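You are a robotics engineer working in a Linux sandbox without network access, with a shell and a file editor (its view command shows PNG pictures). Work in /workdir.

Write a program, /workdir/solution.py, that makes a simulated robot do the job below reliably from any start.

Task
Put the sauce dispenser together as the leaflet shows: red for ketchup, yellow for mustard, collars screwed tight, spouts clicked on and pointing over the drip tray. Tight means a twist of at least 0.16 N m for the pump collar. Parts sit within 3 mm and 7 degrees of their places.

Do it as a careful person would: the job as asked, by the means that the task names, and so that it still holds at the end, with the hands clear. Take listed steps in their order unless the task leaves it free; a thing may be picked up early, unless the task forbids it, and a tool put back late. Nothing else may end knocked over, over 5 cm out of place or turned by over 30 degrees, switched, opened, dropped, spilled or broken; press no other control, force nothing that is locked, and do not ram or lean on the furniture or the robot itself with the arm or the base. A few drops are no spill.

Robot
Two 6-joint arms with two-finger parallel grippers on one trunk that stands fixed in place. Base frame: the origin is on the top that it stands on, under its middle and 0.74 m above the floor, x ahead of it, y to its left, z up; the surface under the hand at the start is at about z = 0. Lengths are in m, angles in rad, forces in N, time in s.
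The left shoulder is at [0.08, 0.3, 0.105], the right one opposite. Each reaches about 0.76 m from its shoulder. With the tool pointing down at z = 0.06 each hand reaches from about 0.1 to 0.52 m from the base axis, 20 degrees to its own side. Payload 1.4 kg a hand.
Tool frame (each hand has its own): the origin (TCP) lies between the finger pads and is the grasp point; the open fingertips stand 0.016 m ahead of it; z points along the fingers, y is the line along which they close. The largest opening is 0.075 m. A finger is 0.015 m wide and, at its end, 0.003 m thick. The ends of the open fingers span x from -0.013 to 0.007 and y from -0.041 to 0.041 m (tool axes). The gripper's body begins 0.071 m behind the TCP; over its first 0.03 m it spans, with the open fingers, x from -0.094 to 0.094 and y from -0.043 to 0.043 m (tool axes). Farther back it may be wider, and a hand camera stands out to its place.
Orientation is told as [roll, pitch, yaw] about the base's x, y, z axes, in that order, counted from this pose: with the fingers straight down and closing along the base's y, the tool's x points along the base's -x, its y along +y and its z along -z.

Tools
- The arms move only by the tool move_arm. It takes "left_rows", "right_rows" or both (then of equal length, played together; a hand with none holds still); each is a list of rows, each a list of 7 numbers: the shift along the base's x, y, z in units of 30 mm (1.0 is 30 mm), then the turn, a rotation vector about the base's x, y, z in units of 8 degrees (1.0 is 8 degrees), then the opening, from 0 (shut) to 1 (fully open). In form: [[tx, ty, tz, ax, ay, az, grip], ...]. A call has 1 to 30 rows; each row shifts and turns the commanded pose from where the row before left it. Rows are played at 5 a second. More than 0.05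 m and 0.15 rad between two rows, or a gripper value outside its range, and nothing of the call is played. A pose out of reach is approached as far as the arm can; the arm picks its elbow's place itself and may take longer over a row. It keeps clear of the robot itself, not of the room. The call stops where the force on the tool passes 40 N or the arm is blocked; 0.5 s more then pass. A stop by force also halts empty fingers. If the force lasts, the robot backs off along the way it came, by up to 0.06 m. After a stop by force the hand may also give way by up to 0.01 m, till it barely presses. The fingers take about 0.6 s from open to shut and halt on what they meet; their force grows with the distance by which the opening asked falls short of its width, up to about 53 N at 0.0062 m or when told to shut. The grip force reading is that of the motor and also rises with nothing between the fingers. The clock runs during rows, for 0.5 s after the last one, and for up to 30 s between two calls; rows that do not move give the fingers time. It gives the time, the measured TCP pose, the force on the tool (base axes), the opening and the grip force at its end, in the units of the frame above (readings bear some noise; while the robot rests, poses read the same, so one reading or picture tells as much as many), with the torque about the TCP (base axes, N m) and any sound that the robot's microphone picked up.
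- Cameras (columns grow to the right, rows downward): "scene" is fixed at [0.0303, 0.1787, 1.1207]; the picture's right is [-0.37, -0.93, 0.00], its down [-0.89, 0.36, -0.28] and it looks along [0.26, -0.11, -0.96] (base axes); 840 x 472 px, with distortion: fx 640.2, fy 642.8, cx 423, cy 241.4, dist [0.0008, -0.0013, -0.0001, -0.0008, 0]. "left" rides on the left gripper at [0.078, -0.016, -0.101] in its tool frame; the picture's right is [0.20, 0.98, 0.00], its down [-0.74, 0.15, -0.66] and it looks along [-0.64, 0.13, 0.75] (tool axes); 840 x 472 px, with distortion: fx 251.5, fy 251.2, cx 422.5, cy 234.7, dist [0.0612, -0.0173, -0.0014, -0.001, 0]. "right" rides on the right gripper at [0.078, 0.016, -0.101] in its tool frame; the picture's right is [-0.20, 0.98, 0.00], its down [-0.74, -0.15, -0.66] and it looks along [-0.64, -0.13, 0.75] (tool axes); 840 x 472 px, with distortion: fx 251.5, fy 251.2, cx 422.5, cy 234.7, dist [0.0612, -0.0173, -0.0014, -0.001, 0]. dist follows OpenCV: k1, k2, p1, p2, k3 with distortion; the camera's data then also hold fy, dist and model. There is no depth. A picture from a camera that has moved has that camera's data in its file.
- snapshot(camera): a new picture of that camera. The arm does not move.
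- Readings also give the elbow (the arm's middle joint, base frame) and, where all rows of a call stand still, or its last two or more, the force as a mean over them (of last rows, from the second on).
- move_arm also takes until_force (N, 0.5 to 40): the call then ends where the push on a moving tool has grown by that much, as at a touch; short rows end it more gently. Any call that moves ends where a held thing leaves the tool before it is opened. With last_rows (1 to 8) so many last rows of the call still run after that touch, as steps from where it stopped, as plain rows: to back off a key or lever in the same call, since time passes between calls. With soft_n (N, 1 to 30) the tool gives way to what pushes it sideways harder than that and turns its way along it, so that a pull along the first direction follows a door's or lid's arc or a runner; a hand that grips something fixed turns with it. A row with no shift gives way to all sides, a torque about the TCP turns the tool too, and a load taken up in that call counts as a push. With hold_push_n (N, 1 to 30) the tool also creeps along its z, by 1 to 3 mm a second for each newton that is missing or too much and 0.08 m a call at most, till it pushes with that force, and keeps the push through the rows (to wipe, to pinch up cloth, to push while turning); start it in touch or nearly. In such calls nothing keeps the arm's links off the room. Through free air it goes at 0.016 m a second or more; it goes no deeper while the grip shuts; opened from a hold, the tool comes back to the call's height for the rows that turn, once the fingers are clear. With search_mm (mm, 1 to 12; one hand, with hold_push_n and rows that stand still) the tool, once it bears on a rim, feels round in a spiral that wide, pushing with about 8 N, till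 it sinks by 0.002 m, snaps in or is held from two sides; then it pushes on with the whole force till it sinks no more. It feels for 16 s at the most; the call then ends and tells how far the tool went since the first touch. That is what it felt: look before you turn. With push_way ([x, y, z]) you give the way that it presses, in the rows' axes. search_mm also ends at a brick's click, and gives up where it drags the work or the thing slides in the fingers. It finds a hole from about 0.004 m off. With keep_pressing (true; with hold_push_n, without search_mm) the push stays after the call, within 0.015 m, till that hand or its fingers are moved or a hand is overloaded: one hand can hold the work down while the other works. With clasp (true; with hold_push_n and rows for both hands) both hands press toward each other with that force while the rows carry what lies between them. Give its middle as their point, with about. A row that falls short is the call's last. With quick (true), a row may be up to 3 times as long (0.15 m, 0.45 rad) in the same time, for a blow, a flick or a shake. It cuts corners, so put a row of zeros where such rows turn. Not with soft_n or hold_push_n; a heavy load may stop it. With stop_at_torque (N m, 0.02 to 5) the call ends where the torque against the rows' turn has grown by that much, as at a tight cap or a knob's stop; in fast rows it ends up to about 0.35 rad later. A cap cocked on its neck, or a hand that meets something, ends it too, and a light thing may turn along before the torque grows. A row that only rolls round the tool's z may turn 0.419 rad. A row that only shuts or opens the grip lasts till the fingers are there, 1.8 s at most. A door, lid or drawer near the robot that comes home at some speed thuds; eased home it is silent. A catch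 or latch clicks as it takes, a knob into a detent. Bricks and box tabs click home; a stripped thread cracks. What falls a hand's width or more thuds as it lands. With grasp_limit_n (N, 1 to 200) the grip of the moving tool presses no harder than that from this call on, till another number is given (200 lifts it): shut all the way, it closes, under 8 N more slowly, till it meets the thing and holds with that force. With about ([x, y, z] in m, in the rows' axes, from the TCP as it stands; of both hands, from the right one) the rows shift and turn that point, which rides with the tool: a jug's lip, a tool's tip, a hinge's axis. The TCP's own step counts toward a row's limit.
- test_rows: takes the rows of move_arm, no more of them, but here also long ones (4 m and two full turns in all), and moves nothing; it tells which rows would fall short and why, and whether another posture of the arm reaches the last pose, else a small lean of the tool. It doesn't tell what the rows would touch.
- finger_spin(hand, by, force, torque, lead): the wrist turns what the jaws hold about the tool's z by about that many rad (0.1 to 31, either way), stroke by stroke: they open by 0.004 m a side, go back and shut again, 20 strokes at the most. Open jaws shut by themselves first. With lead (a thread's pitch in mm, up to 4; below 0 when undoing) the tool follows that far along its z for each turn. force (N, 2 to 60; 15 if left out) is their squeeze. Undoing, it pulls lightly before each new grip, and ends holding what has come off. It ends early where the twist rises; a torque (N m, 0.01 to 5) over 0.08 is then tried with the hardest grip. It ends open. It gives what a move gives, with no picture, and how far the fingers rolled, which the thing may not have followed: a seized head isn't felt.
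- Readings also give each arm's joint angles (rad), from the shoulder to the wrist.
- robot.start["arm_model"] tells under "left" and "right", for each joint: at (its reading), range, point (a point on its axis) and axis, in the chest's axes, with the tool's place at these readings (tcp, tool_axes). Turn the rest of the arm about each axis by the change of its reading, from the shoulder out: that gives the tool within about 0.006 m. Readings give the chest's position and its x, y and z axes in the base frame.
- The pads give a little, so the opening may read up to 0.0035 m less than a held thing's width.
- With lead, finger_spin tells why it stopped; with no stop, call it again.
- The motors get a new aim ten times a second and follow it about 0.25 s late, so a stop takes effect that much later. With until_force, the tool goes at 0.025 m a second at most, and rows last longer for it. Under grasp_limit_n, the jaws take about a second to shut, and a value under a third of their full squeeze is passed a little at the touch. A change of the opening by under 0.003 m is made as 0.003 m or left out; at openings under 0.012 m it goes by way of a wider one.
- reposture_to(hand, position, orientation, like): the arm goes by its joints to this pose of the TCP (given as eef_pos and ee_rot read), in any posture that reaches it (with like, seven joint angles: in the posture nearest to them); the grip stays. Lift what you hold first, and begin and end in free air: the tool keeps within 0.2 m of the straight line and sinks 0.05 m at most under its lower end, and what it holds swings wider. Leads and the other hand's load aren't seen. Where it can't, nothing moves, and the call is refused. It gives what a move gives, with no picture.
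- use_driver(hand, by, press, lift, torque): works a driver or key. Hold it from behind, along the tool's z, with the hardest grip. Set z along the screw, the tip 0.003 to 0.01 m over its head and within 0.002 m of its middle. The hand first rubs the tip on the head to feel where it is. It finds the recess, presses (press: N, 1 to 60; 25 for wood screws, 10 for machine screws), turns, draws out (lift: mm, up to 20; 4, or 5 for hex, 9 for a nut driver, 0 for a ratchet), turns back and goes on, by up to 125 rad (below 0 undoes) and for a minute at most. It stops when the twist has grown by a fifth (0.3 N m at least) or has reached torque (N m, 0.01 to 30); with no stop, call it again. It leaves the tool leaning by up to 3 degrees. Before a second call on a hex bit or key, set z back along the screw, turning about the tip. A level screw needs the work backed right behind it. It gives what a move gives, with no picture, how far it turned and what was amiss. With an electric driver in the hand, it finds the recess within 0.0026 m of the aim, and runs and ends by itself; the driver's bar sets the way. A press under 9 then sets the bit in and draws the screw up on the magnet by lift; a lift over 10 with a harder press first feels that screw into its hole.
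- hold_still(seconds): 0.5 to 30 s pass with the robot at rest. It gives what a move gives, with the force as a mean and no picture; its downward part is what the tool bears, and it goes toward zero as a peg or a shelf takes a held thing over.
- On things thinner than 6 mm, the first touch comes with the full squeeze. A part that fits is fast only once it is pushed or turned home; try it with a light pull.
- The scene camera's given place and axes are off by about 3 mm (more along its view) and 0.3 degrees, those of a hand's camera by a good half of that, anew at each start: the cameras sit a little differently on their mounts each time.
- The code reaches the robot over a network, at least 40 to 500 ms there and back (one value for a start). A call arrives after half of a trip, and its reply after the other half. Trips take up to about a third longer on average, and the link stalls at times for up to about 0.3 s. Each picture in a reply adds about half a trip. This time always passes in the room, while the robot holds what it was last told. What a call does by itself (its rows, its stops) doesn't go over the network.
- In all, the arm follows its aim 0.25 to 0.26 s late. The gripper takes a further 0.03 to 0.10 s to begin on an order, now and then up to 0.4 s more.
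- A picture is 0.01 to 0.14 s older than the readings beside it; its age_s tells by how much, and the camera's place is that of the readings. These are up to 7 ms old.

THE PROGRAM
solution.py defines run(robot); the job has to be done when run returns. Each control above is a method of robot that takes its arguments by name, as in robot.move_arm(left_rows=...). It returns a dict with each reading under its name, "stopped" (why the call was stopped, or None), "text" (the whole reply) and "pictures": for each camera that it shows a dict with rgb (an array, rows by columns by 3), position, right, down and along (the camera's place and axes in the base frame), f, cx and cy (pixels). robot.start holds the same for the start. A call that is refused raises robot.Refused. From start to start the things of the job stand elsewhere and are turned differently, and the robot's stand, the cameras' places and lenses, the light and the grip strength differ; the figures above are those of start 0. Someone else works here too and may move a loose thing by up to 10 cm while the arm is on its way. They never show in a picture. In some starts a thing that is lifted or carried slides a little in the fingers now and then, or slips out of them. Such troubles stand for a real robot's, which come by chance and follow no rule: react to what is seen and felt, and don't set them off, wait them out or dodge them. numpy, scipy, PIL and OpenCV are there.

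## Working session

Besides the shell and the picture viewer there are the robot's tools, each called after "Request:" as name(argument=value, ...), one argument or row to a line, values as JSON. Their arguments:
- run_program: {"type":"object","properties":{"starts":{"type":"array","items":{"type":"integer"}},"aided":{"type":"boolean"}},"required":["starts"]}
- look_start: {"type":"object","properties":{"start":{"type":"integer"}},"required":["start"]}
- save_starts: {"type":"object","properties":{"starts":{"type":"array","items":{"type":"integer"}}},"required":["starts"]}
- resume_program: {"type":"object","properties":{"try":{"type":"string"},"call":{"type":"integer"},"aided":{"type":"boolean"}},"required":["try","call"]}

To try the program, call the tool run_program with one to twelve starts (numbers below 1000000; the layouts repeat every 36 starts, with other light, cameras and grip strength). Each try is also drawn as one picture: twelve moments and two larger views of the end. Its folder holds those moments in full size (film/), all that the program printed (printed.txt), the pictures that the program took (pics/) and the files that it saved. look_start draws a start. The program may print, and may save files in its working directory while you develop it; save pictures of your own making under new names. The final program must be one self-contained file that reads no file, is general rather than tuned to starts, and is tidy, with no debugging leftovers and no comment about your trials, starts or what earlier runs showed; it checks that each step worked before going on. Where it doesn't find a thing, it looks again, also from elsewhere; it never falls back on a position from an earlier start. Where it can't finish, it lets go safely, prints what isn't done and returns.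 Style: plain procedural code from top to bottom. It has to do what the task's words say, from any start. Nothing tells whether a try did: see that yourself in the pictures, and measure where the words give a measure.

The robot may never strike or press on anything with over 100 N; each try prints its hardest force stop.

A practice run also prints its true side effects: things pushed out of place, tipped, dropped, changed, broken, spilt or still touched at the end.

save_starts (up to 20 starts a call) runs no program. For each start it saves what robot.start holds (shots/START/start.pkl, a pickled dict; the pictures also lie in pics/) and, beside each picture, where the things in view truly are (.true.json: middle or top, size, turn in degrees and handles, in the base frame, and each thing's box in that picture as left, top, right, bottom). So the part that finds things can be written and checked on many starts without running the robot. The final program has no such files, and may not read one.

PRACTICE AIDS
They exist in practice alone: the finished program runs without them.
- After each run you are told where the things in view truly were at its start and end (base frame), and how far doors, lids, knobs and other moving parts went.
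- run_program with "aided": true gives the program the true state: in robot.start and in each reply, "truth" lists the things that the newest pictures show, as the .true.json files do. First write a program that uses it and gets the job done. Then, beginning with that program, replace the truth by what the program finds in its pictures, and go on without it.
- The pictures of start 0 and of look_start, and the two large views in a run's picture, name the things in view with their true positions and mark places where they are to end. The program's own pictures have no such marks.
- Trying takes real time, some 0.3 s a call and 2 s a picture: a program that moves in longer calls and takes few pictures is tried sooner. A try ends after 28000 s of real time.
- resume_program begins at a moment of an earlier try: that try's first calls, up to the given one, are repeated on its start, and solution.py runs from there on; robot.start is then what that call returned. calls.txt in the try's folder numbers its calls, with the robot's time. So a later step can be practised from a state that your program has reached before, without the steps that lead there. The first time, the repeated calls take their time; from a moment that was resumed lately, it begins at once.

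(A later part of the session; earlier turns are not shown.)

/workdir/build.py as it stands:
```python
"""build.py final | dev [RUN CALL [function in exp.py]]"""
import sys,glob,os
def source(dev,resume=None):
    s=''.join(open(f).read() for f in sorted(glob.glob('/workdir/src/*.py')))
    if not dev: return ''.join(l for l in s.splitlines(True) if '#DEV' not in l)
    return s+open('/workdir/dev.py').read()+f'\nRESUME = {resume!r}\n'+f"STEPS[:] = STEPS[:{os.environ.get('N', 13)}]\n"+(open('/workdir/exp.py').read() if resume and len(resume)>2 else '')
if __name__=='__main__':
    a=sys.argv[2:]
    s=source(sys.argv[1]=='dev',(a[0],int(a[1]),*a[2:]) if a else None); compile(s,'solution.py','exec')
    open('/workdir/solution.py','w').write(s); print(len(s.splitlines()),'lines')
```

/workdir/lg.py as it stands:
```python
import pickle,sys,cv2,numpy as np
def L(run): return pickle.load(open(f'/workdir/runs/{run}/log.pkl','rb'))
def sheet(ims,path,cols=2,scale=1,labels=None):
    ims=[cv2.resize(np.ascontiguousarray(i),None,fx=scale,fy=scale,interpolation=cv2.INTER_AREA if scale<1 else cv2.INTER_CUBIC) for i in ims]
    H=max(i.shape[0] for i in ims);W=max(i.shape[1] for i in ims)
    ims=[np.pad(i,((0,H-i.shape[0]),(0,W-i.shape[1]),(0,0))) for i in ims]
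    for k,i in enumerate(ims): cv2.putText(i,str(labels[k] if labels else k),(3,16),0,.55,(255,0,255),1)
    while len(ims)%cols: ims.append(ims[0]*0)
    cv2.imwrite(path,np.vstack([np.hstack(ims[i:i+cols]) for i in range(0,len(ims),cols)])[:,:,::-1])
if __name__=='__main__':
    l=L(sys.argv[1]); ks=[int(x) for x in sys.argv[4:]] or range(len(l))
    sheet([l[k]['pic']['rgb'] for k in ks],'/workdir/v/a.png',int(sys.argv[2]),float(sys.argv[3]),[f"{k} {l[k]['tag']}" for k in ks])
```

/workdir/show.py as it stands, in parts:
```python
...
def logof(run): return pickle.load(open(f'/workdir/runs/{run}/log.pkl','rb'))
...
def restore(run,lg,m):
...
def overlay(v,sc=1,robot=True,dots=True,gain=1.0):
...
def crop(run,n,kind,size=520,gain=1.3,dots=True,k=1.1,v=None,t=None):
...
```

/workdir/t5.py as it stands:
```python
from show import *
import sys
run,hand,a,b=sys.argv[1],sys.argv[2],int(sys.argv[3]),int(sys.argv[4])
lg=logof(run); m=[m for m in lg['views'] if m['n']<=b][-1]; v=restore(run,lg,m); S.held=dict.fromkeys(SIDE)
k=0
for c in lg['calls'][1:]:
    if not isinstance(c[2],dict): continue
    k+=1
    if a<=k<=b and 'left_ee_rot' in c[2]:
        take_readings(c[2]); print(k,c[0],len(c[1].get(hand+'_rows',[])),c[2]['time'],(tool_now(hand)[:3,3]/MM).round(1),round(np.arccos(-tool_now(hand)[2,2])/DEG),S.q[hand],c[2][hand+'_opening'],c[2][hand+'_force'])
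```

```bash
cd /workdir && grep -v "#DEV" src/j_handle.py | sed -n 330,700p
```

```text
    """The pose in which a part just meets its place: over the barrel's bore, or over the top of the rod."""
    mouth = over_place(place, PARTS[kind].entry)
    if kind in ("collar", "spout"):
        mouth[:2, 3] = apply(fitted("plunger", place).T, POINTS["plunger"].max(0) * [0, 0, 1])[:2]
    return mouth


def sinking_slope(hand):
    """The way that the held part's foot takes when the shoulder alone moves, for each unit of height."""
    arc = jacobian(hand, S.held[hand].in_hand[:3, 3])[:3, 1]
    return arc / arc[2]


def line_up(hand, place, goal, capture):
    """Brings the held part to a little over the goal, from where the shoulder alone will take it there."""
    thing = S.held[hand]
    tilt, spin = {"tray": (0.03, 0.06), "spout": (0.015, 0.03)}.get(thing.kind, (0.015, 0.003))
    within = np.clip(0.35 * capture, 0.45 * MM, 1 * MM)

    def state():
        slope, weights = sinking_slope(hand), np.diag([1, 1, 0.2, tilt, tilt, spin])
        weights[:2, 2] = -slope[:2]
        over = shift(*slope * 4.5 * MM) @ goal
        error = weights @ difference(over, thing.T)
        return over, weights, max(norm(error[:2]) / within, norm(error[2:]) / (0.9 * MM))

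    for looks in range(8):
        view = take_bearings(hand, place)
        if thing.kind not in SHINY:
            check_held(view)
        if state()[2] < 1 + 0.1 * looks:
            break
        S.synced[hand] &= looks % 3 != 2
        for _ in range(4):
            over, weights, miss = state()
            if miss < 0.9:
                break
            if norm(over[:3, 3] - thing.T[:3, 3]) > 8 * MM:
                glide(hand, over @ inv(thing.in_hand))
            else:
                trim(hand, over @ inv(thing.in_hand), thing.in_hand[:3, 3], weights)
    need(holding(hand), f"the {thing.kind} slipped out of the fingers")
    need(state()[2] < 3, f"the {thing.kind} can't be lined up")


def search(hand, width):
    """Feels round in a spiral till the held part sinks into its hole."""
    take_readings(S.robot.move_arm(**{hand + "_rows": [[0.0] * 6 + [S.grip[hand]]] * 5}, hold_push_n=5, search_mm=width, push_way=[0, 0, -1]))
    S.command, S.synced = dict(S.q), dict.fromkeys(SIDE, False)


def come_down(hand, place, goal, capture):
    """Takes the held part straight over the goal and lines it up there."""
    thing = S.held[hand]
    if thing.kind == "collar":
        settle(hand, shift(z=thing.T[2, 3] - goal[2, 3]) @ goal @ inv(thing.in_hand), 3 * MM)
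    glide(hand, shift(z=9 * MM) @ goal @ inv(thing.in_hand))
    line_up(hand, place, goal, capture)


def enter(hand, place, view, mouth, depth, capture):
    """Feels the held part into the mouth. Each miss narrows down how wrong the pictures are, and so the next aim."""
    thing = S.held[hand]
    random, spring = np.random.default_rng(len(S.failed)), thing.kind == "spring"
    ray = (mouth[:3, 3] - view.T[:3, 3]) / norm(mouth[:3, 3] - view.T[:3, 3])
    across, along = 0.7 + 0.3 * len(S.failed), 2.5 if spring else 1.3
    errors = (across * random.standard_t(4, (6000, 3)) + along * random.standard_t(4, (6000, 1)) * ray) * MM
    odds, aim = np.ones(len(errors)), np.zeros(3)

    def inside():
        return thing.T[2, 3] < mouth[2, 3] + aim[2] - depth

    for misses in range(7 if spring else 9):
        come_down(hand, place, shift(*aim) @ mouth, capture)
        above, slope = thing.T[:3, 3] - mouth[:3, 3], sinking_slope(hand)
        entered = sink(hand, inside)
        met = above + slope * (thing.T[2, 3] - mouth[2, 3] - above[2])
        if not entered and capture < 1.2 * MM and (misses == 6 or not spring):  # a search may twist a spring in the fingers
            search(hand, 4)
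            entered = inside() and norm(thing.T[:2, 3] - mouth[:2, 3]) < 9 * MM
        if entered:
            return aim * [1, 1, 0]
        true = met + errors
        odds *= 0.1 + ramp(norm(true[:, :2], axis=1) / capture, 0.6, 1.2)
        weights = odds / (1 + (true[:, 2] / (0.9 * MM)) ** 2) ** 3
        likely = random.choice(errors, 400, p=weights / weights.sum())
        chances = (norm(likely[:, None, :2] - likely[:, :2], axis=2) < capture).sum(1)
        aim = -np.r_[likely[chances.argmax(), :2], likely[:, 2].mean()].clip(-6 * MM, 6 * MM)
        glide(hand, shift(z=16 * MM) @ tool_now(hand))
        check_held(take_bearings(hand, place))
    raise Setback(f"the {thing.kind} won't go into its place")


def lower(hand, goal):
    """Lowers the held part to the goal in short steps. Gives how far above it the part is stopped."""
    thing = S.held[hand]
    for _ in range(12):
        height = thing.T[2, 3] - goal[2, 3]
        step = min(height, 12 * MM)
        if height < 1.5 * MM:
            break
        glide(hand, shift(z=height - step) @ goal @ inv(thing.in_hand), 5 * MM)
        if thing.T[2, 3] - goal[2, 3] > height - 0.3 * step:
            break
    return thing.T[2, 3] - goal[2, 3]


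def push_command(hand, point, force):
    """The change of the joint commands that makes a point of the tool push down with the force."""
    return -force * jacobian(hand, point)[2] / STIFFNESS


def lay_in(hand, place):
    """Dips the tray's corner by the fingers into the recess, and lays the tray down from there, feeling for the walls.

    It is in once walls stop it at both ends.
    """
    tray, recess = S.held[hand], S.dispenser.T @ PLACES[place]
    outward = np.array([np.sign(inv(tray.in_hand)[0, 3]), -1, 1]) * MM
    corner = shift(*POINTS["tray"].max(0) * outward * [1, 1, 0] / MM)

    def at(spot, pitch, roll):
        """The tray's pose with the corner so many mm toward the near wall, toward the front and over the table."""
        slant = turn("y", np.sign(outward[0]) * pitch * DEG) @ turn("x", roll * DEG)
        return recess @ shift(*spot * outward) @ corner @ slant @ inv(corner)

    def spot_now():
        return (inv(recess @ corner) @ tray.T @ corner)[:3, 3] / outward

    def move(spot, *slant):
        moved = glide(hand, at(spot, *slant) @ inv(tray.in_hand), 3 * MM)
        return moved

    def slide(spot, axis, end, *slant):
        """Slides the corner along an axis toward the end. Gives where a wall stops it, if one does."""
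        spot, step = list(spot), np.copysign(5, end - spot[axis])
        for spot[axis] in np.arange(spot[axis], end, step):
            if not move(spot, *slant):
                break
            if (spot[axis] - spot_now()[axis]) / step > 1.8:
                return spot_now()[axis]
        return None

    rolls = np.array([12, 9, 6])
    roll = max(rolls[np.isfinite(strain(hand, at([0, 3, 5], 5, rolls) @ inv(tray.in_hand), 0, tray))], default=3)
    for x, y in ([-9, -4], [-16, -7], [-16, -1]):
        come_down(hand, place, at([x, y, PARTS["tray"].entry / MM], 5, roll), PARTS["tray"].capture)
        sink(hand, lambda: spot_now()[2] < -4)
        floor = spot_now()[2] - 1.5
        near = slide([x, y, floor], 0, 28, 5, roll)
        floor = min(floor, spot_now()[2])
        front = near and slide([near - 3.5, y, floor], 1, 22, -2, roll)
        far = front and slide([near - 3.5, front, floor], 0, near - 26, -2.5, 0)
        if far and near - far < 12:
            move([(near + far) / 2, front - 3, floor], 0, 0)
            return
        glide(hand, shift(z=25 * MM) @ tool_now(hand))
        check_held(take_bearings(hand, place))
    raise Setback("the tray won't go into its recess")


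def lean_back(hand, seat, in_hand):
    """Leans a fitted spout back before it is let go: its weight rights the rod from there, but not from a lean to the front."""
    for _ in range(2):
        glide(hand, seat @ shift(y=3 * MM) @ turn("x", -3 * DEG) @ inv(in_hand), 4 * MM)


def click_on(hand, place):
    """Presses the spout straight down, harder and harder, till it clicks."""
    spout, snaps = S.held[hand], S.snaps
    for force in (3, 6, 9, 12, 15, 18, 21, 25, 29):
        resync(hand)
        goal = joints_for(hand, over_place(place, spout.T[2, 3] - 3 * MM) @ inv(spout.in_hand))
        send(hand, leading(hand, [goal]) + push_command(hand, spout.in_hand[:3, 3], force))
        if S.snaps > snaps:
            break
    relax(hand)
    need(S.snaps > snaps, "the spout doesn't click on")
    lean_back(hand, over_place(place, PARTS["spout"].seat), spout.in_hand)


def check_dropped(hand, thing, place):
    """Looks, if need be from elsewhere, whether the barrel stands with a free mouth after a part was dropped into it."""
    barrel = fitted("barrel", place)
    for view in islice(chain([take_bearings(hand, place)], views_onto(barrel)), 5):
        match = refine(view, [barrel], barrel.T, [0.5] * 6, reaches=(2, 2))[1]
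        if match > 0.4:
            return
    lose(thing)
    raise Setback(f"the {thing.kind} didn't drop into the barrel")


def check_seated(hand, thing, place):
    """Looks whether the part that was let go is in its place."""
    view = take_bearings(hand, place)
    thing.T = over_place(place, PARTS[thing.kind].seat + 9 * MM * (thing.kind == "collar"))
    find_nozzle(view, thing)
    start, (tilt, most) = thing.T, {"collar": (5, 6), "tray": (1, 6)}.get(thing.kind, (2, 4))
    match = fit_near(view, thing, start, start, [1.5, 1.5, 3, tilt, tilt, 2 if thing.kind in HEADINGS else 0.01])
    off = difference(thing.T, start)
    rise = (apply(thing.T, POINTS[thing.kind]) - apply(start, POINTS[thing.kind]))[:, 2].max()
    sunk = off[2] < -4 * MM and thing.kind != "tray"
    need(match > 0.5 and norm(off[:2]) < 4 * MM and rise < most * MM and not sunk, f"the {thing.kind} isn't in its place")


def fit(hand, place):
    thing = S.held[hand]
    how = PARTS[thing.kind]
    go_to(hand, over_place(place, approach_height(thing.kind)) @ inv(thing.in_hand))
    view = take_bearings(hand, place)
    if thing.kind != "ball":
        check_held(view)
    if thing.kind == "collar":
        find_rod(view, place)
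    if thing.kind == "tray":
        lay_in(hand, place)
    elif thing.kind == "ball":
        come_down(hand, place, over_place(place, how.entry), how.capture)
    else:
        aim = enter(hand, place, view, mouth_of(thing.kind, place), 6.5 * MM, how.capture)
        if thing.kind == "collar":
            aim = enter(hand, place, view, over_place(place, BARREL_MOUTH), 5 * MM, 0.8 * MM)
        need(lower(hand, shift(*aim) @ over_place(place, how.release)) < 8 * MM, f"the {thing.kind} jams")
    if thing.kind == "spout":
        click_on(hand, place)
    thuds = S.thuds
    let_go(hand)
    if thing.kind == "spring" and S.thuds > thuds:  # its short drop into the barrel is silent
        lose(thing)
        raise Setback("the spring fell beside the barrel")
    if thing.kind in SHINY:
        thing.T = over_place(place, how.seat)
        check_dropped(hand, thing, place)
    else:
        check_seated(hand, thing, place)
    if thing.kind != "collar":
        thing.T = over_place(place, how.seat)
    thing.state, thing.place, thing.seat = "fitted", place, inv(S.dispenser.T) @ thing.T


# ---------------------------------------------------------------- screwing a collar down

SCREW_OPENING, PITCH = 68 * MM, 3 * MM


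def plan_strokes(collar, place):
    """The hand, the hold and the angles about the neck that give a long stroke."""
    angles, best = np.arange(-360, 360, 5) * DEG, None
    low, high = (S.dispenser.T @ seat_of("collar", place) @ shift(z=z) @ turn("z", angles[:72]) for z in (0, 11 * MM))
    for hand in SIDE:
        for hold in PARTS["collar"].holds[::2]:
            cost = np.max([strain(hand, tools, SCREW_OPENING, collar) for tools in (low @ hold, high @ hold)], axis=0)
            cost = np.tile(cost, 2)
            for count in (25, 21, 17, 13, 9, 6):
                worst = np.lib.stride_tricks.sliding_window_view(cost, count).max(1)
                total = worst.min() + 25 / count + 0.5 * np.arccos(-hold[2, 2]) ** 2
                if np.isfinite(total) and (best is None or total < best.cost):
                    best = SimpleNamespace(cost=total, hand=hand, hold=hold, angles=angles[worst.argmin():][:count])
    need(best, "no hand can turn the collar")
    return best


def is_tight(hand, hold, idle):
    """Twists the collar with the full grip. True if it resists well beyond the idle torque of a free stroke."""
    set_grip(hand, 0)
    for _ in range(5):
        before = tool_now(hand)
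        neck = shift(*(before @ inv(hold))[:3, 3])
        resync(hand)
        if not send(hand, leading(hand, joints_for(hand, neck @ turn("z", [-0.055]) @ inv(neck) @ before))):
            break
        gave, twist = -difference(tool_now(hand), before)[5], S.reply[hand + "_torque"][2]
        if twist > max(idle, 0.1) + 0.3:
            return True
        if gave > 0.04 and twist < idle + 0.1:
            break
    return False


def screw_down(place):
    """Turns the collar clockwise in strokes. The light grip is a clutch: it slips rather than strip the thread."""
    collar = fitted("collar", place)
    plan = plan_strokes(collar, place)
    hand, angles = plan.hand, plan.angles
    seat = S.dispenser.T @ seat_of("collar", place)

    def upright():
        return shift(z=max(collar.T[2, 3] - seat[2, 3], 0)) @ seat

    def tools(angles):
        return upright() @ turn("z", angles) @ plan.hold

    def measure():
        view, before = take_bearings(hand, place, collar), collar.T
        match = fit_near(view, collar, upright(), upright(), [0.5, 0.5, 2, 1, 1, 0.01])
        collar.T = collar.T if match > 0.35 else before
        collar.seat = inv(S.dispenser.T) @ collar.T
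        need(match > 0.35, "the collar can't be seen on its neck")
        find_rod(view, place)
        return collar.T[2, 3] - seat[2, 3]

    make_way(hand, *tools(angles))
    ready_fingers(hand, SCREW_OPENING)
    half = len(angles) // 2
    go_to(hand, stand_off(hand, tools(angles[half]), collar))
    measure()
    need(glide(hand, tools(angles[half])), "the hand can't get to the collar")
    back, smooth, tight, idle = angles[half:], True, False, []
    for stroke in range(int(2000 * DEG / np.ptp(angles))):
        follow(hand, joints_for(hand, tools(back[1::2])))
        if stroke % 3 == 0:
            settle(hand, tools(angles[-1]), 3 * MM)
            measure()
        settle(hand, tools(angles[-1]), 1.5 * MM)
        set_grip(hand, 0, 12)
        need(abs(S.opening[hand] - PARTS["collar"].width) < 5 * MM, "the fingers missed the collar")
        if not smooth or collar.T[2, 3] - seat[2, 3] < 2.5 * MM:
            tight = is_tight(hand, plan.hold, np.median(idle or 0.1))
            if tight:
                break
            set_grip(hand, 0, 12)
        resync(hand)
        smooth = send(hand, leading(hand, joints_for(hand, tools(angles[-2::-1]))) + push_command(hand, np.zeros(3), 3))
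        idle.append(S.reply[hand + "_torque"][2])
        smooth = smooth and idle[-1] < 0.2
        relax(hand)
        set_grip(hand, SCREW_OPENING)
        collar.T, back = shift(z=-PITCH * np.ptp(angles) / (2 * np.pi)) @ collar.T, angles
    relax(hand)
    set_grip(hand, SCREW_OPENING)
    follow(hand, joints_for(hand, tools(angles[-2:half - 1:-1] if tight else angles[1:half + 1])))
    back_off(hand)
    need(tight and measure() < 4 * MM, "the collar isn't screwed down tight")
    collar.T, collar.seat = seat, seat_of("collar", place)


# ---------------------------------------------------------------- aiming a spout

def views_onto(part):
    """Pictures that may show a fitted part, with bearings taken: the scene camera's, then the hands' from place after place."""
    for hand in SIDE:
        park(hand)
    view = look("scene")
    motion, match = refine(view, [S.dispenser], S.dispenser.T, [3, 3, 0.1, 0.1, 0.1, 2])
    if match > 0.45:
        view.T = inv(motion) @ view.T
        yield view
    for hand in sorted(SIDE, key=lambda hand: abs(norm(part.T[:3, 3] - base_of(hand)) - 0.45)):
        S.slack[hand] = np.eye(4)
        for q in lookouts(hand, middle_of(part)):
            if travel(hand, q):
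                yield take_bearings(hand, part.place)
        park(hand)


def measure_aim(spout):
    """By what angle a fitted spout is turned from pointing straight over the tray."""
    seat = S.dispenser.T @ seat_of("spout", spout.place)
    for view in views_onto(spout):
        before = spout.T
        seen = find_nozzle(view, spout) > 0.3 and fit_near(view, spout, spout.T, spout.T, [1.5, 1.5, 1, 0.5, 0.5, 4]) > 0.55
        angle, spout.T = heading(inv(seat) @ spout.T), before
        if seen:
            spout.T, spout.seat = seat @ turn("z", angle), seat_of("spout", spout.place) @ turn("z", angle)
            return angle
    raise Setback("the spout can't be seen on its rod")


def turn_spout(spout, angle):
    """Turns a fitted spout by the angle, or as far as a hand can in one hold."""
    take, plans = options(spout, spout.T, 0), []
```

```bash
cd /workdir && python3 - <<'E'
from show import *
ims=[crop('044_start73',n,'spout',size=480,gain=2.0,k=1.3) for n in (897,901,909,911,942)]
lg=logof('044_start73'); m=[m for m in lg['views'] if m['n']==942][-1]
ims.append(cv2.resize(overlay(restore('044_start73',lg,m),1,False,True,2.0)[:,184:656],(480,480)))
sheet(ims,'/workdir/v/a.png',3,1,['897','901','909','911','942','942'])
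E
```

```text
(no output)
```

View /workdir/v/a.png

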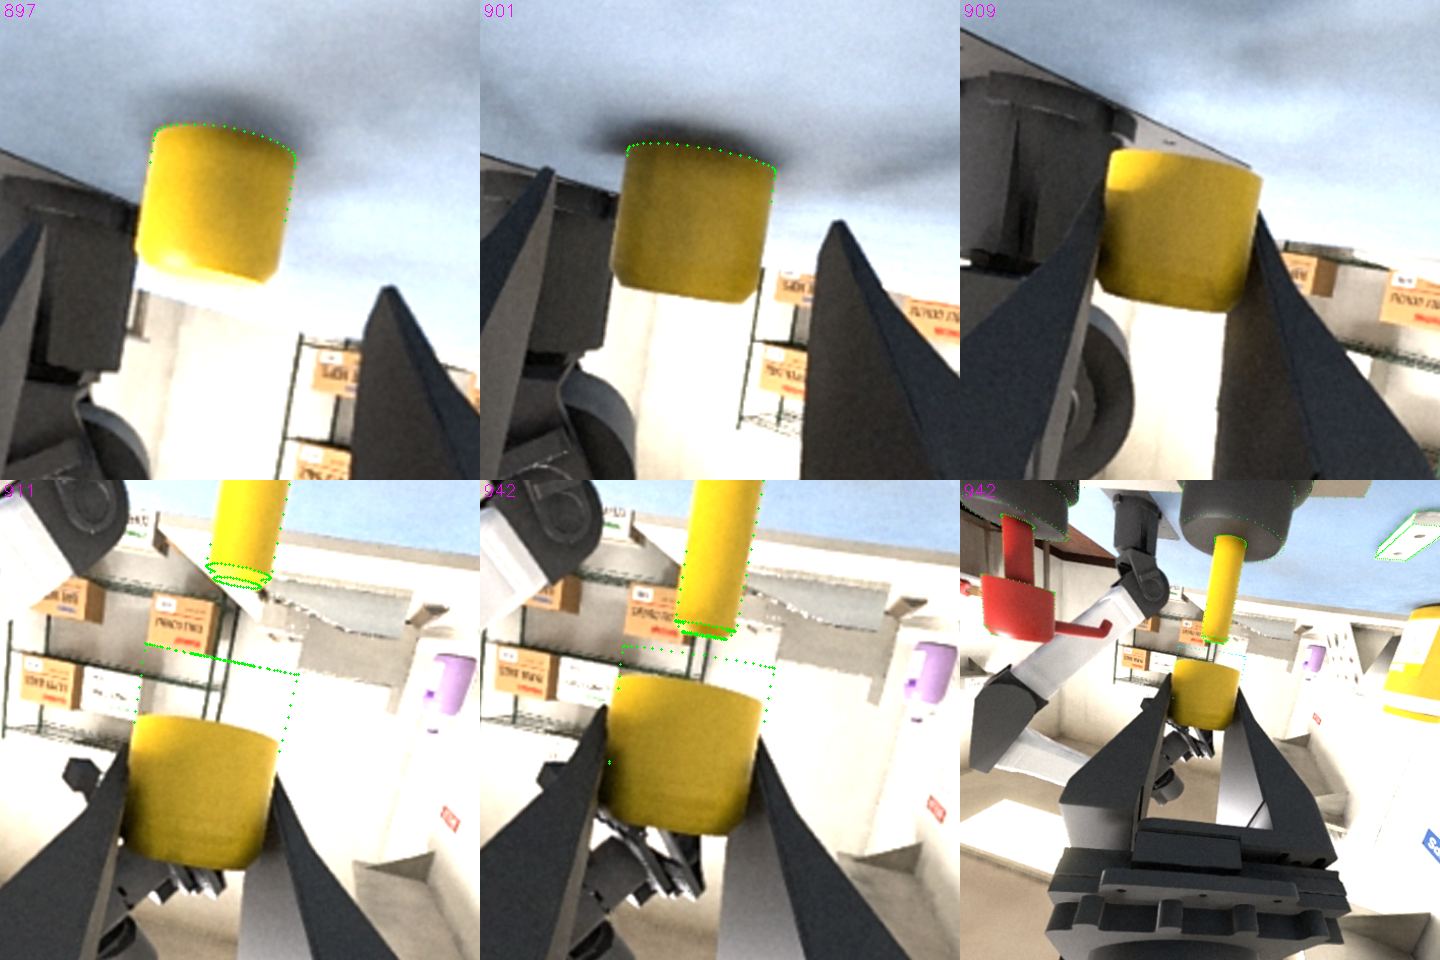

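```bash
cd /workdir && python3 - <<'E'
import glob,re,collections
C=collections.Counter()
for f in sorted(glob.glob('runs/0[34]*/dbg.txt')):
    L=open(f).read().splitlines()
    for i,l in enumerate(L):
        if 'SETBACK' in l and 'slipped' in l:
            prev=[x.split('] ',1)[1].split()[0] for x in L[max(0,i-12):i] if '] ' in x and len(x.split('] ',1)[1].split())]
            prev=[p for p in prev if p not in('refit','NOTE','slid?','miss','None')]
            C[(l.split('the ')[1].split()[0],prev[-1] if prev else '')]+=1
for k,v in sorted(C.items()): print(k,v)
C=collections.Counter()
fs=sorted(glob.glob('runs/03[6-9]*/dbg.txt')+glob.glob('runs/04*/dbg.txt'))
for f in fs:
    for l in set(re.sub(r'^.*SETBACK ','',l) for l in open(f).read().splitlines() if 'SETBACK' in l): C[l]+=1
print(len(fs)); print(C.most_common())
E
```

```text
('ball', 'loose') 1
('barrel', 'loose') 2
('spout', 'SETBACK') 1
('spout', 'lifted') 2
('spout', 'loose') 2
('tray', 'lifted') 1
('tray', 'loose') 2
47
[('no free way for the arm', 5), ('the spout slipped out of the fingers', 5), ("the tray won't go into its recess", 4), ("the spout doesn't click on", 4), ('the spout has been moved', 3), ('the spring is no longer where it was', 2), ("the hand can't get to the spout", 2), ("the collar won't go into its place", 2), ('the barrel is no longer where it was', 2), ('the tray has been moved', 2), ('the collar is no longer where it was', 2), ('the spout is no longer where it was', 2), ("the collar can't be lined up", 1), ('the dispenser is no longer where it was', 1), ('the barrel has been moved', 1), ('no room to set the tray down', 1), ('the barrel slipped out of the fingers', 1), ('the ball is nowhere to be seen', 1), ('the ball slipped out of the fingers', 1), ('the spout jams', 1), ('the tray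 slipped out of the fingers', 1), ("the spout doesn't sit in the fingers as it should", 1), ("the hand can't get to the barrel", 1), ("the spout won't go into its place", 1), ('1.0013333333333334 is not a number from 0 to 1', 1), ("the hand can't get to the tray", 1), ('the plunger has been moved', 1), ('the plunger is no longer where it was', 1), ('the ball is no longer where it was', 1), ('no hand can reach the plunger', 1), ('the tray is no longer where it was', 1), ("the collar can't be seen on its neck", 1), ('no hand can reach the spout', 1), ('no room to set the spout down', 1), ("the spout can't be lined up", 1)]
```

```bash
cd /workdir && grep -v "#DEV" src/e_sight.py | sed -n 195,260p; grep -v "#DEV" src/i_grasp.py | sed -n 1,260p
```

```text
    doubt is the spread of its shift (mm) and turn (degrees) in the frame's axes, about the
    frame's origin. Also gives the share of the expected edges that the picture then confirms.
    """
    axes = np.kron(np.eye(2), frame[:3, :3])
    swell = SWELL.get(things[0].kind, 0.25)
    belief = block_diag(axes @ np.diag(np.multiply(doubt, [MM] * 3 + [DEG] * 3) ** -2) @ axes.T, swell ** -2)
    moved, x, match = SimpleNamespace(**vars(view)), np.array(start), 0.0
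    for reach in reaches:
        moved.T = frame @ inv(nudged(frame, x)) @ view.T
        terms = all_edges(moved, things, frame[:3, 3], reach)
        if not terms:
            break
        J, step = np.c_[terms.J, np.ones(len(terms.J))], np.zeros(7)
        for _ in range(4):
            weighted = J.T * robust(terms, terms.offsets - J @ step, reach) * TRUST
            step = np.linalg.solve(weighted @ J + belief, weighted @ terms.offsets - belief @ np.r_[x, 0])
        terms.offsets -= np.clip(step[6], -2 * swell, 2 * swell)
        x, match = x + step[:6], confirmed([terms])
    return nudged(frame, x) @ inv(frame), match


def likely_starts(view, things, frame, doubt):
    """Of many motions within about twice the doubt, some unlike ones that lay the things over edges."""
    points, rate = edge_scorer(view, things)
    spread = np.where(np.greater(doubt, 1), doubt, 0) * ([2 * MM] * 3 + [2 * DEG] * 3)
    steps = np.random.default_rng(0).normal(size=(4000, 6)) * spread @ np.kron(np.eye(2), frame[:3, :3].T)

    def pixels_after(steps):
        return project(view, points + steps[:, None, :3] + np.cross(steps[:, None, 3:], points - frame[:3, 3]))

    merits = np.concatenate([rate(pixels_after(some)) for some in np.split(steps, 20)])
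    steps = steps[np.argsort(-merits)[:150 if len(points) else 0]]
    pixels, chosen = pixels_after(steps), []
    for k in range(len(steps)):
        if len(chosen) < 8 and all(norm(pixels[k] - pixels[other], axis=1).mean() > 5 for other in chosen):
            chosen.append(k)
    return steps[chosen]


def refit(view, things, frame, doubt, start, enough=0.65, reaches=(7, 4, 2, 2)):
    """refine(), but where the fit is poor it is tried again from other starts."""
    fits = [refine(view, things, frame, doubt, start, reaches)]
    if fits[0][1] < enough:
        fits += [refine(view, things, frame, np.multiply(doubt, 2), other, reaches) for other in likely_starts(view, things, frame, doubt)]
    best = max(fits, key=lambda fit: fit[1])
    return best if best[1] > fits[0][1] + 0.05 else fits[0]


def fit_near(view, thing, nominal, frame, doubt, enough=0.55):
    """Fits the thing to the picture, from where it is believed to be and drawn toward the nominal pose."""
    start = difference(thing.T @ inv(nominal) @ frame, frame)
    thing.T = nominal
    motion, match = refit(view, [thing], frame, doubt, start, enough)
    thing.T = motion @ nominal
    return match


# ---------------------------------------------------------------- choosing grasps

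TILTS = np.arange(-57, 91, 3) * DEG
BACK_OFF, LIFT = 45 * MM, 35 * MM


def spins(step, first=0, end=360):
    return turn("z", np.arange(first, end, step) * DEG)


def grips(places, tilts=TILTS, pad=(1, 0, 8)):
    """Tool poses with the pad on each place (a frame on the part, closing along its y), at each tilt."""
    tools = turn("y", -tilts) @ DOWN @ shift(*np.multiply(pad, -MM))
    return (np.reshape(places, (-1, 1, 4, 4)) @ tools).reshape(-1, 4, 4)


def part(kind, width, holds, alike, seat, entry, release, capture, force=200, slop=(1.5, 0.7, 1.5, 0.5, 2, 0.01), room=30):
    """How a part is handled.

    holds: tool poses in its frame. alike: the turns that leave it as it is.
    seat, entry, release: the height of its foot when it is home, where it meets its place, and where it is let go.
    capture: how far off it may be and still go in. slop: how it may shift and turn in the grip.
    room: by how much the fingers open beyond its width, unless the place is cramped.
    """
    others = hand_balls("left", width * MM)[2 * len(FINGER_BALLS):]
    holds = holds[(distance_to(kind, apply(holds, others[:, :3])) - others[:, 3]).min(1) > 0]
    return kind, SimpleNamespace(width=width * MM, wide=min((width + room) * MM, FULL_OPENING), narrow=(width + 12) * MM,
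                                 holds=holds, alike=alike, seat=seat * MM, entry=entry * MM, release=release * MM,
                                 capture=capture * MM, force=force, slop=slop)


ROUND = spins(6)
TRAY_HOLDS = grips([shift(0, -23 * MM, 19 * MM) @ spin @ shift(x * MM) for spin in spins(180) for x in (-30, -45, -60, -75)]
                   + [shift(93 * MM, 0, 19 * MM) @ spin for spin in spins(180, 90)], TILTS[TILTS > -16 * DEG])
SPOUT_HOLDS = grips(shift(z=14 * MM) @ np.r_[spins(10, 50, 131), spins(10, 250, 291)], TILTS[TILTS > -37 * DEG])
SPOUT_HOLDS = SPOUT_HOLDS[distance_to("spout", apply(SPOUT_HOLDS, hand_balls("left", 36 * MM)[:, :3])).min(1) > 1.5 * MM]
BESIDE_NOZZLE = shift(z=7.5 * MM) @ turn("z", np.array([20, 160, 195, 345]) * DEG)
RIGHTING_HOLDS = np.r_[grips(BESIDE_NOZZLE[:2], np.array([-39, -42, -129, -132]) * DEG, (1, 0, 11)),  # for a toppled spout
                       grips(BESIDE_NOZZLE[2:], np.array([132, 135, 138]) * DEG, (1, 0, 11)),
                       grips(shift(z=9 * MM) @ spins(180, 90), np.arange(150, 211, 15) * DEG)]
COLLAR_HOLDS = np.r_[grips(shift(z=34 * MM)), grips(shift(z=9 * MM), np.r_[120:151:3, -150:-119:3] * DEG)]  # the latter turn it over
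BALL_TURNS = (ROUND[:, None] @ shift(z=9.5 * MM) @ turn("y", -TILTS[TILTS > -37 * DEG]) @ shift(z=-9.5 * MM)).reshape(-1, 4, 4)
PARTS = dict([
    part("tray", 2, TRAY_HOLDS, spins(180), 4, 13, 5, 2.5, slop=(1.5, 0.7, 1.5, 2, 2, 0.7), room=20),
    part("barrel", 36, grips(shift(z=93 * MM)), ROUND, 29, 104, 31, 2.4),
    part("ball", 19, grips(shift(z=9.5 * MM), np.zeros(1), (1, 0, 9.5)), BALL_TURNS, 33.5, 128, 132.5, 4, force=25, room=22),
    part("spring", 26, grips(shift(z=32 * MM)), ROUND, 55, 126, 108, 1.1, slop=(2, 1, 2, 1, 1, 0.01)),
    part("plunger", 13, grips(shift(z=68 * MM)), ROUND, 95, 126, 97, 2.4),
    part("collar", 47.4, COLLAR_HOLDS, ROUND, 92, 139, 102, 2.2),
    part("spout", 34, SPOUT_HOLDS, spins(360), 163, 175, 164, 1.5, slop=(1.5, 0.7, 1.5, 0.5, 2, 2)),
])
BARREL_MOUTH = 110 * MM  # the height of the collar's foot where its bore meets the barrel
ROD_TOP = PARTS["spout"].entry


def approach_height(kind):
    """Where a part's foot comes to before it goes down to its place; a collar has to clear the rod."""
    return (ROD_TOP if kind == "collar" else PARTS[kind].entry) + 16 * MM


def strain(hand, tools, opening, skip):
    """How awkward each tool pose is; infinite where the hand can't go."""
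    q = joints_for(hand, tools)
    room, cost = joint_room(q), np.full(len(tools), np.inf)
    can = room > 0.035
    if can.any():
        gap = clearance(hand, q[can], opening, skip, at_work=True)
        reach = norm(tools[can, :2, 3] - base_of(hand)[:2], axis=1)
        awkward = 0.03 / room[can] + 0.006 / (np.maximum(gap, 0) + 0.003) + 0.3 * q[can, 4] ** 2 + 0.05 * q[can, 5] ** 2 + reach ** 2
        awkward += 2 * ramp(-q[can, 2], -0.68, -0.5)  # a nearly stretched arm can't be placed finely
        blind = gap_to_things(apply(tools[can], np.linspace(0.3, 0.9, 8)[:, None] * S.mount[hand][:3, 3]), 0, skip).min(1) < 0
        cost[can] = np.where(gap > -4 * MM, awkward + 4 * ramp(-gap, 0, 4 * MM) + 4 * blind, np.inf)
    return cost


def stand_offs(hand, tools, opening, skip):
    """For each tool pose, where the hand best waits before closing in (back along its fingers, or above), and the strain there."""
    back, above = tools @ shift(z=-BACK_OFF), shift(z=BACK_OFF) @ tools
    costs = strain(hand, back, opening, skip), strain(hand, above, opening, skip) + 0.5
    return np.where((costs[0] <= costs[1])[:, None, None], back, above), np.minimum(*costs)


def stand_off(hand, tool, skip=None):
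    return stand_offs(hand, tool[None], S.opening[hand], skip)[0][0]


def ways_to_hold(hand, thing, T, rise, holds):
    """For each hold of the thing at pose T: the cost of its best version, and that tool pose.

    The hand must also be able to back off, and to lift the thing by rise.
    """
    how = PARTS[thing.kind]
    tools = (T @ how.alike[:, None] @ holds).reshape(-1, 4, 4)
    cost = 0.5 * np.arccos(-tools[:, 2, 2].clip(-1, 1)) ** 2
    for failed in S.failed:
        cost += (failed.hand == hand) * (np.minimum(*[norm(tools - T, axis=(1, 2)) for T in (failed.take, failed.put)]) < 0.45)

    def strain_with(opening):
        total = strain(hand, tools, opening, thing)
        can = np.isfinite(total)
        total[can] += strain(hand, shift(z=rise) @ tools[can], how.width, thing) + stand_offs(hand, tools[can], opening, thing)[1]
        return total / 2

    wide = strain_with(how.wide)
    cost = (cost + (wide if wide.min() < 3 else np.minimum(wide, strain_with(how.narrow) + 2))).reshape(len(how.alike), -1)
    best = cost.argmin(0), np.arange(cost.shape[1])
    off_centre = norm(holds[:, :2, 3], axis=1) ** 2 * 100 * (thing.kind == "tray")
    return cost[best] + off_centre, tools.reshape(*cost.shape, 4, 4)[best]


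def opening_at(hand, thing, tool):
    how = PARTS[thing.kind]
    wide, narrow = (strain(hand, tool[None], opening, thing)[0] for opening in (how.wide, how.narrow))
    return how.narrow if wide > narrow + 2 else how.wide


def options(thing, T, rise=LIFT):
    holds = RIGHTING_HOLDS if thing.kind == "spout" and lying(thing.T) else PARTS[thing.kind].holds
    return {hand: ways_to_hold(hand, thing, T, rise, holds) for hand in SIDE}


def easiest(ways):
    return min(ways[hand][0].min() for hand in SIDE)


def options_at_place(thing, goal):
    """options() for fitting the thing. The tray goes in by a steep hold on its long wall, with its front dipped."""
    ways = options(thing, goal, approach_height(thing.kind) - PARTS[thing.kind].release)
    for hand, (cost, tools) in ways.items() if thing.kind == "tray" else []:
        edge = goal @ shift(y=POINTS["tray"][:, 1].min())
        dipped = shift(z=5 * MM) @ edge @ turn("x", 10 * DEG) @ inv(edge) @ tools
        cost += np.minimum(strain(hand, dipped, 0, thing) / 2, 4) + np.where(abs(TRAY_HOLDS[:, 1, 1]) > 0.5, 0, np.inf)
        cost += 6 * ramp(np.arccos(-tools[:, 2, 2].clip(-1, 1)), 30 * DEG, 60 * DEG)
    return ways


def cheapest(thing, take, put, goal):
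    """The best plan for one hand to take the thing and put it at the goal, from the options for each."""
    hand = min(SIDE, key=lambda hand: (take[hand][0] + put[hand][0]).min())
    costs = take[hand][0] + put[hand][0]
    k = costs.argmin()
    return SimpleNamespace(thing=thing, hand=hand, cost=costs[k], take=take[hand][1][k], put=put[hand][1][k], goal=goal)


def room_around(thing, poses):
    """For each pose of the thing, the gap to all else on the table and to the room that the arms' bases need."""
    points = apply(poses, SURFACE_BALLS[thing.kind][:, :3])
    from_bases = np.min([norm((points - base_of(hand))[..., :2], axis=-1) for hand in SIDE], axis=0) - 0.08
    return np.minimum(gap_to_things(points, 0, thing), from_bases).min(-1)


def free_spots(thing):
    """Poses in which the thing can be set down well clear of all else, the handiest first."""
    places = np.array([[x, y, 0] for x in np.arange(0.16, 0.53, 0.04) for y in np.arange(-0.52, 0.53, 0.04)])
    gap = gap_to_things(places + [0, 0, 0.015], np.ptp(POINTS[thing.kind][:, :2], axis=0).min() / 2, thing)
    reach = np.array([norm(places - base_of(hand), axis=1) for hand in SIDE])
    merit = 4 * gap - np.maximum(reach.max(0), 0.36) - 3 * np.maximum(0.22 - reach.min(0), 0)
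    chosen = []
    for place in places[np.argsort(-merit)][np.sort(-merit) < 1]:
        if len(chosen) < 14 and all(norm(place - other) > 0.07 for other in chosen):
            poses = spins(45, 0, {"spout": 360, "tray": 180}.get(thing.kind, 1))
            poses = shift(*place) @ np.concatenate([poses] + [spins(60) @ T for T in TOPPLED.get(thing.kind, []) if lying(thing.T)])
            poses = poses[room_around(thing, poses) > 25 * MM]
            chosen += [place] * bool(len(poses))
            yield from poses


def plan_detour(thing, take, put):
    """The best move to a spot on the table from which a hand can bring the thing to its place. Its cost counts both moves."""
    plans = []
    for spot in free_spots(thing):
        there = options(thing, spot)
        plans.append(cheapest(thing, take, there, spot))
        plans[-1].cost += 1 + min(cheapest(thing, there, put, None).cost, 20 + easiest(there))
    return plans


def plan_righting(spout):
    """Moves that stand a toppled spout up, or that lay it on its side so that a hand can do that next."""
    take, plans = options(spout, spout.T), []
    for spot in free_spots(spout):
        there = options(spout, spot)
        standing_up = min(cost[RIGHTING_HOLDS[:, 2, 2] < 0].min() for cost, _ in there.values())
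        plans.append(cheapest(spout, take, there, spot))
        plans[-1].cost += lying(spot) * (10 + min(standing_up, 15 + 3 * leaning(spot)))
    return plans


def plan_clearing(thing):
    """Moves that set aside a part which keeps the hands from the thing."""
    plans, everything = [], S.things
    for other in loose():
        if other.kind in PARTS and 0 < norm(middle_of(other) - middle_of(thing)) < 0.28:
            S.things = [t for t in everything if t is not other]
            freed = easiest(options(thing, thing.T))
            S.things = everything
            if freed < easiest(options(thing, thing.T)) - 2:
                take = options(other, other.T)
                for spot in free_spots(other):
                    if norm(spot[:3, 3] - thing.T[:3, 3]) > 0.25:
                        plans.append(cheapest(other, take, options(other, spot), spot))
                        plans[-1].cost += 3 + freed
    return plans


def plan_toward(things, goal):
    """The best plan to bring one of the things to the goal, or on its way there."""
    ways = [(thing, options(thing, thing.T), options_at_place(thing, goal)) for thing in things]
    plans = [cheapest(*way, goal) for way in ways]
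    if things[0].kind == "spout" and lying(things[0].T):
        plans = plan_righting(things[0]) + (plan_clearing(things[0]) if easiest(ways[0][1]) > 10 else []) or plans
    elif min(plan.cost for plan in plans) > 6:
        plans += [plan for way in ways if np.isfinite(easiest(way[1])) for plan in plan_detour(*way)]
        plans += [plan for thing, take, _ in ways if easiest(take) > 4 for plan in plan_clearing(thing)]
    plan = min(plans, key=lambda plan: plan.cost)
    plan.direct = plan.goal is goal
    return plan


def plan_move(things, place):
    """plan_toward() the place. If no hand can put a spout on straight, it goes on turned aside, to be aimed later."""
    kind, plans = things[0].kind, []
    for aside in (0, -15, 15, -30, 30, -50, 50) if kind == "spout" and not lying(things[0].T) else (0,):
        if all(plan.cost > 15 for plan in plans):
            plans.append(plan_toward(things, S.dispenser.T @ PLACES[place] @ shift(z=PARTS[kind].release) @ turn("z", aside * DEG)))
            plans[-1].aside = turn("z", aside * DEG)
    return min(plans, key=lambda plan: plan.cost)
```

```bash
cd /workdir && python3 t5.py 044_start73 left 958 968; grep -n "NOTE" runs/044_start73/dbg.txt | tail -5; python3 - <<'E'
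from show import *
run='044_start73'; lg=logof(run)
print([(m['n'],m['tag']) for m in lg['views'] if 960<m['n']<1135])
ms=[m for m in lg['views'] if 960<m['n']<1135]
print([t for t in ms[0]['truth'] if 'spout' in t['name'] or 'plunger' in t['name']])
ims=[]
for m in ms[:6]:
    v=restore(run,lg,m); ims.append(np.clip(v.rgb*1.2,0,255).astype(np.uint8))
sheet(ims,'/workdir/v/a.png',2,.9,[str(m['n']) for m in ms[:6]])
E
```

```text
958 move_arm 2 1615.4 [263.6  -6.2 175.2] 62 [-0.626 -0.02   1.884  0.749 -1.04  -0.902] 0.0322 [1.2, 0.8, 21.4]
959 move_arm 2 1616.5 [263.6  -6.6 172.9] 62 [-0.628 -0.015  1.886  0.747 -1.036 -0.902] 0.0322 [-1.8, 4.0, 25.8]
960 move_arm 2 1617.6 [264.3  -6.4 171.4] 61 [-0.628 -0.014  1.89   0.742 -1.033 -0.901] 0.0322 [-1.0, 3.4, 33.5]
961 move_arm 4 1619.1 [264.2  -8.4 184.1] 63 [-0.623 -0.03   1.878  0.735 -1.061 -0.902] 0.0322 [-0.1, 2.7, 6.5]
962 move_arm 5 1620.8 [263.7  -7.1 215.7] 63 [-0.62  -0.028  1.748  0.869 -1.061 -0.906] 0.0322 [-0.6, 0.0, -2.3]
963 move_arm 2 1622.3 [263.5  -7.3 215.9] 63 [-0.621 -0.031  1.75   0.864 -1.06  -0.901] 0.0642 [0.1, 0.9, -0.2]
964 move_arm 6 1624.2 [275.4  31.4 235.3] 63 [-0.492 -0.004  1.617  1.176 -1.113 -1.126] 0.0642 [-0.2, 0.0, -0.5]
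966 move_arm 16 1628.4 [236.2 278.2 305. ] 55 [-0.132 -0.763  1.762  1.197 -0.011 -0.014] 0.0642 [-0.5, -1.0, -1.8]
967 reposture_to 0 1629.3 [236.6 278.1 304.8] 55 [-0.133 -0.762  1.763  1.195 -0.011 -0.014] 0.0642 [-1.3, -1.4, -2.9]
968 move_arm 0 1632.2 [236.6 278.2 305. ] 55 [-0.132 -0.762  1.762  1.196 -0.012 -0.015] 0.0642 [-0.5, -1.4, -2.2]
185:[485 768s]   NOTE move_arm None the right tool went since the first touch: [0.0002, 0.0007, 0.0004]
191:[501 801s]   NOTE move_arm None the right tool went since the first touch: [-0.0008, -0.0005, -0.004]
229:[606 1031s]   NOTE move_arm stopped in row 21 (right hand): the held thing left the tool; the commanded pose is now the measured one stopped in row 21 (right hand): the held thing left the tool; the commanded pose is now the measured one
280:[778 1348s]   NOTE move_arm stopped in row 25 (right hand): the held thing left the tool; the commanded pose is now the measured one stopped in row 25 (right hand): the held thing left the tool; the commanded pose is now the measured one
298:[835 1434s]   NOTE move_arm None heard: snap
[(969, 'scene'), (974, 'scene'), (977, 'again'), (980, 'again'), (983, 'again'), (988, 'around'), (993, 'around'), (998, 'around'), (1003, 'around'), (1008, 'around'), (1013, 'around'), (1018, 'around'), (1023, 'around'), (1028, 'around'), (1033, 'around'), (1038, 'around'), (1043, 'around'), (1049, 'scene'), (1054, 'scene'), (1059, 'again'), (1062, 'again'), (1065, 'again'), (1070, 'around'), (1075, 'around'), (1080, 'around'), (1085, 'around'), (1090, 'around'), (1095, 'around'), (1100, 'around'), (1105, 'around'), (1110, 'around'), (1115, 'around'), (1120, 'around'), (1125, 'around'), (1129, 'loose')]
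[{'name': 'pump plunger', 'centre': [0.142, -0.022, 0.135], 'size': [0.026, 0.026, 0.08], 'yaw': 92.0, 'tilt': 0, 'foot_top_z': [0.095, 0.175]}, {'name': 'pump plunger', 'centre': [0.261, -0.015, 0.135], 'size': [0.026, 0.026, 0.08], 'yaw': 158.0, 'tilt': 0, 'foot_top_z': [0.095, 0.175]}, {'name': 'pump spout', 'centre': [0.144, -0.057, 0.178], 'size': [0.034, 0.104, 0.03], 'yaw': 3.0, 'tilt': 0, 'foot_top_z': [0.163, 0.193]}, {'name': 'pump spout', 'centre': [0.266, -0.05, 0.179], 'size': [0.034, 0.104, 0.03], 'yaw': 7.0, 'tilt': 0, 'foot_top_z': [0.164, 0.194]}]
```

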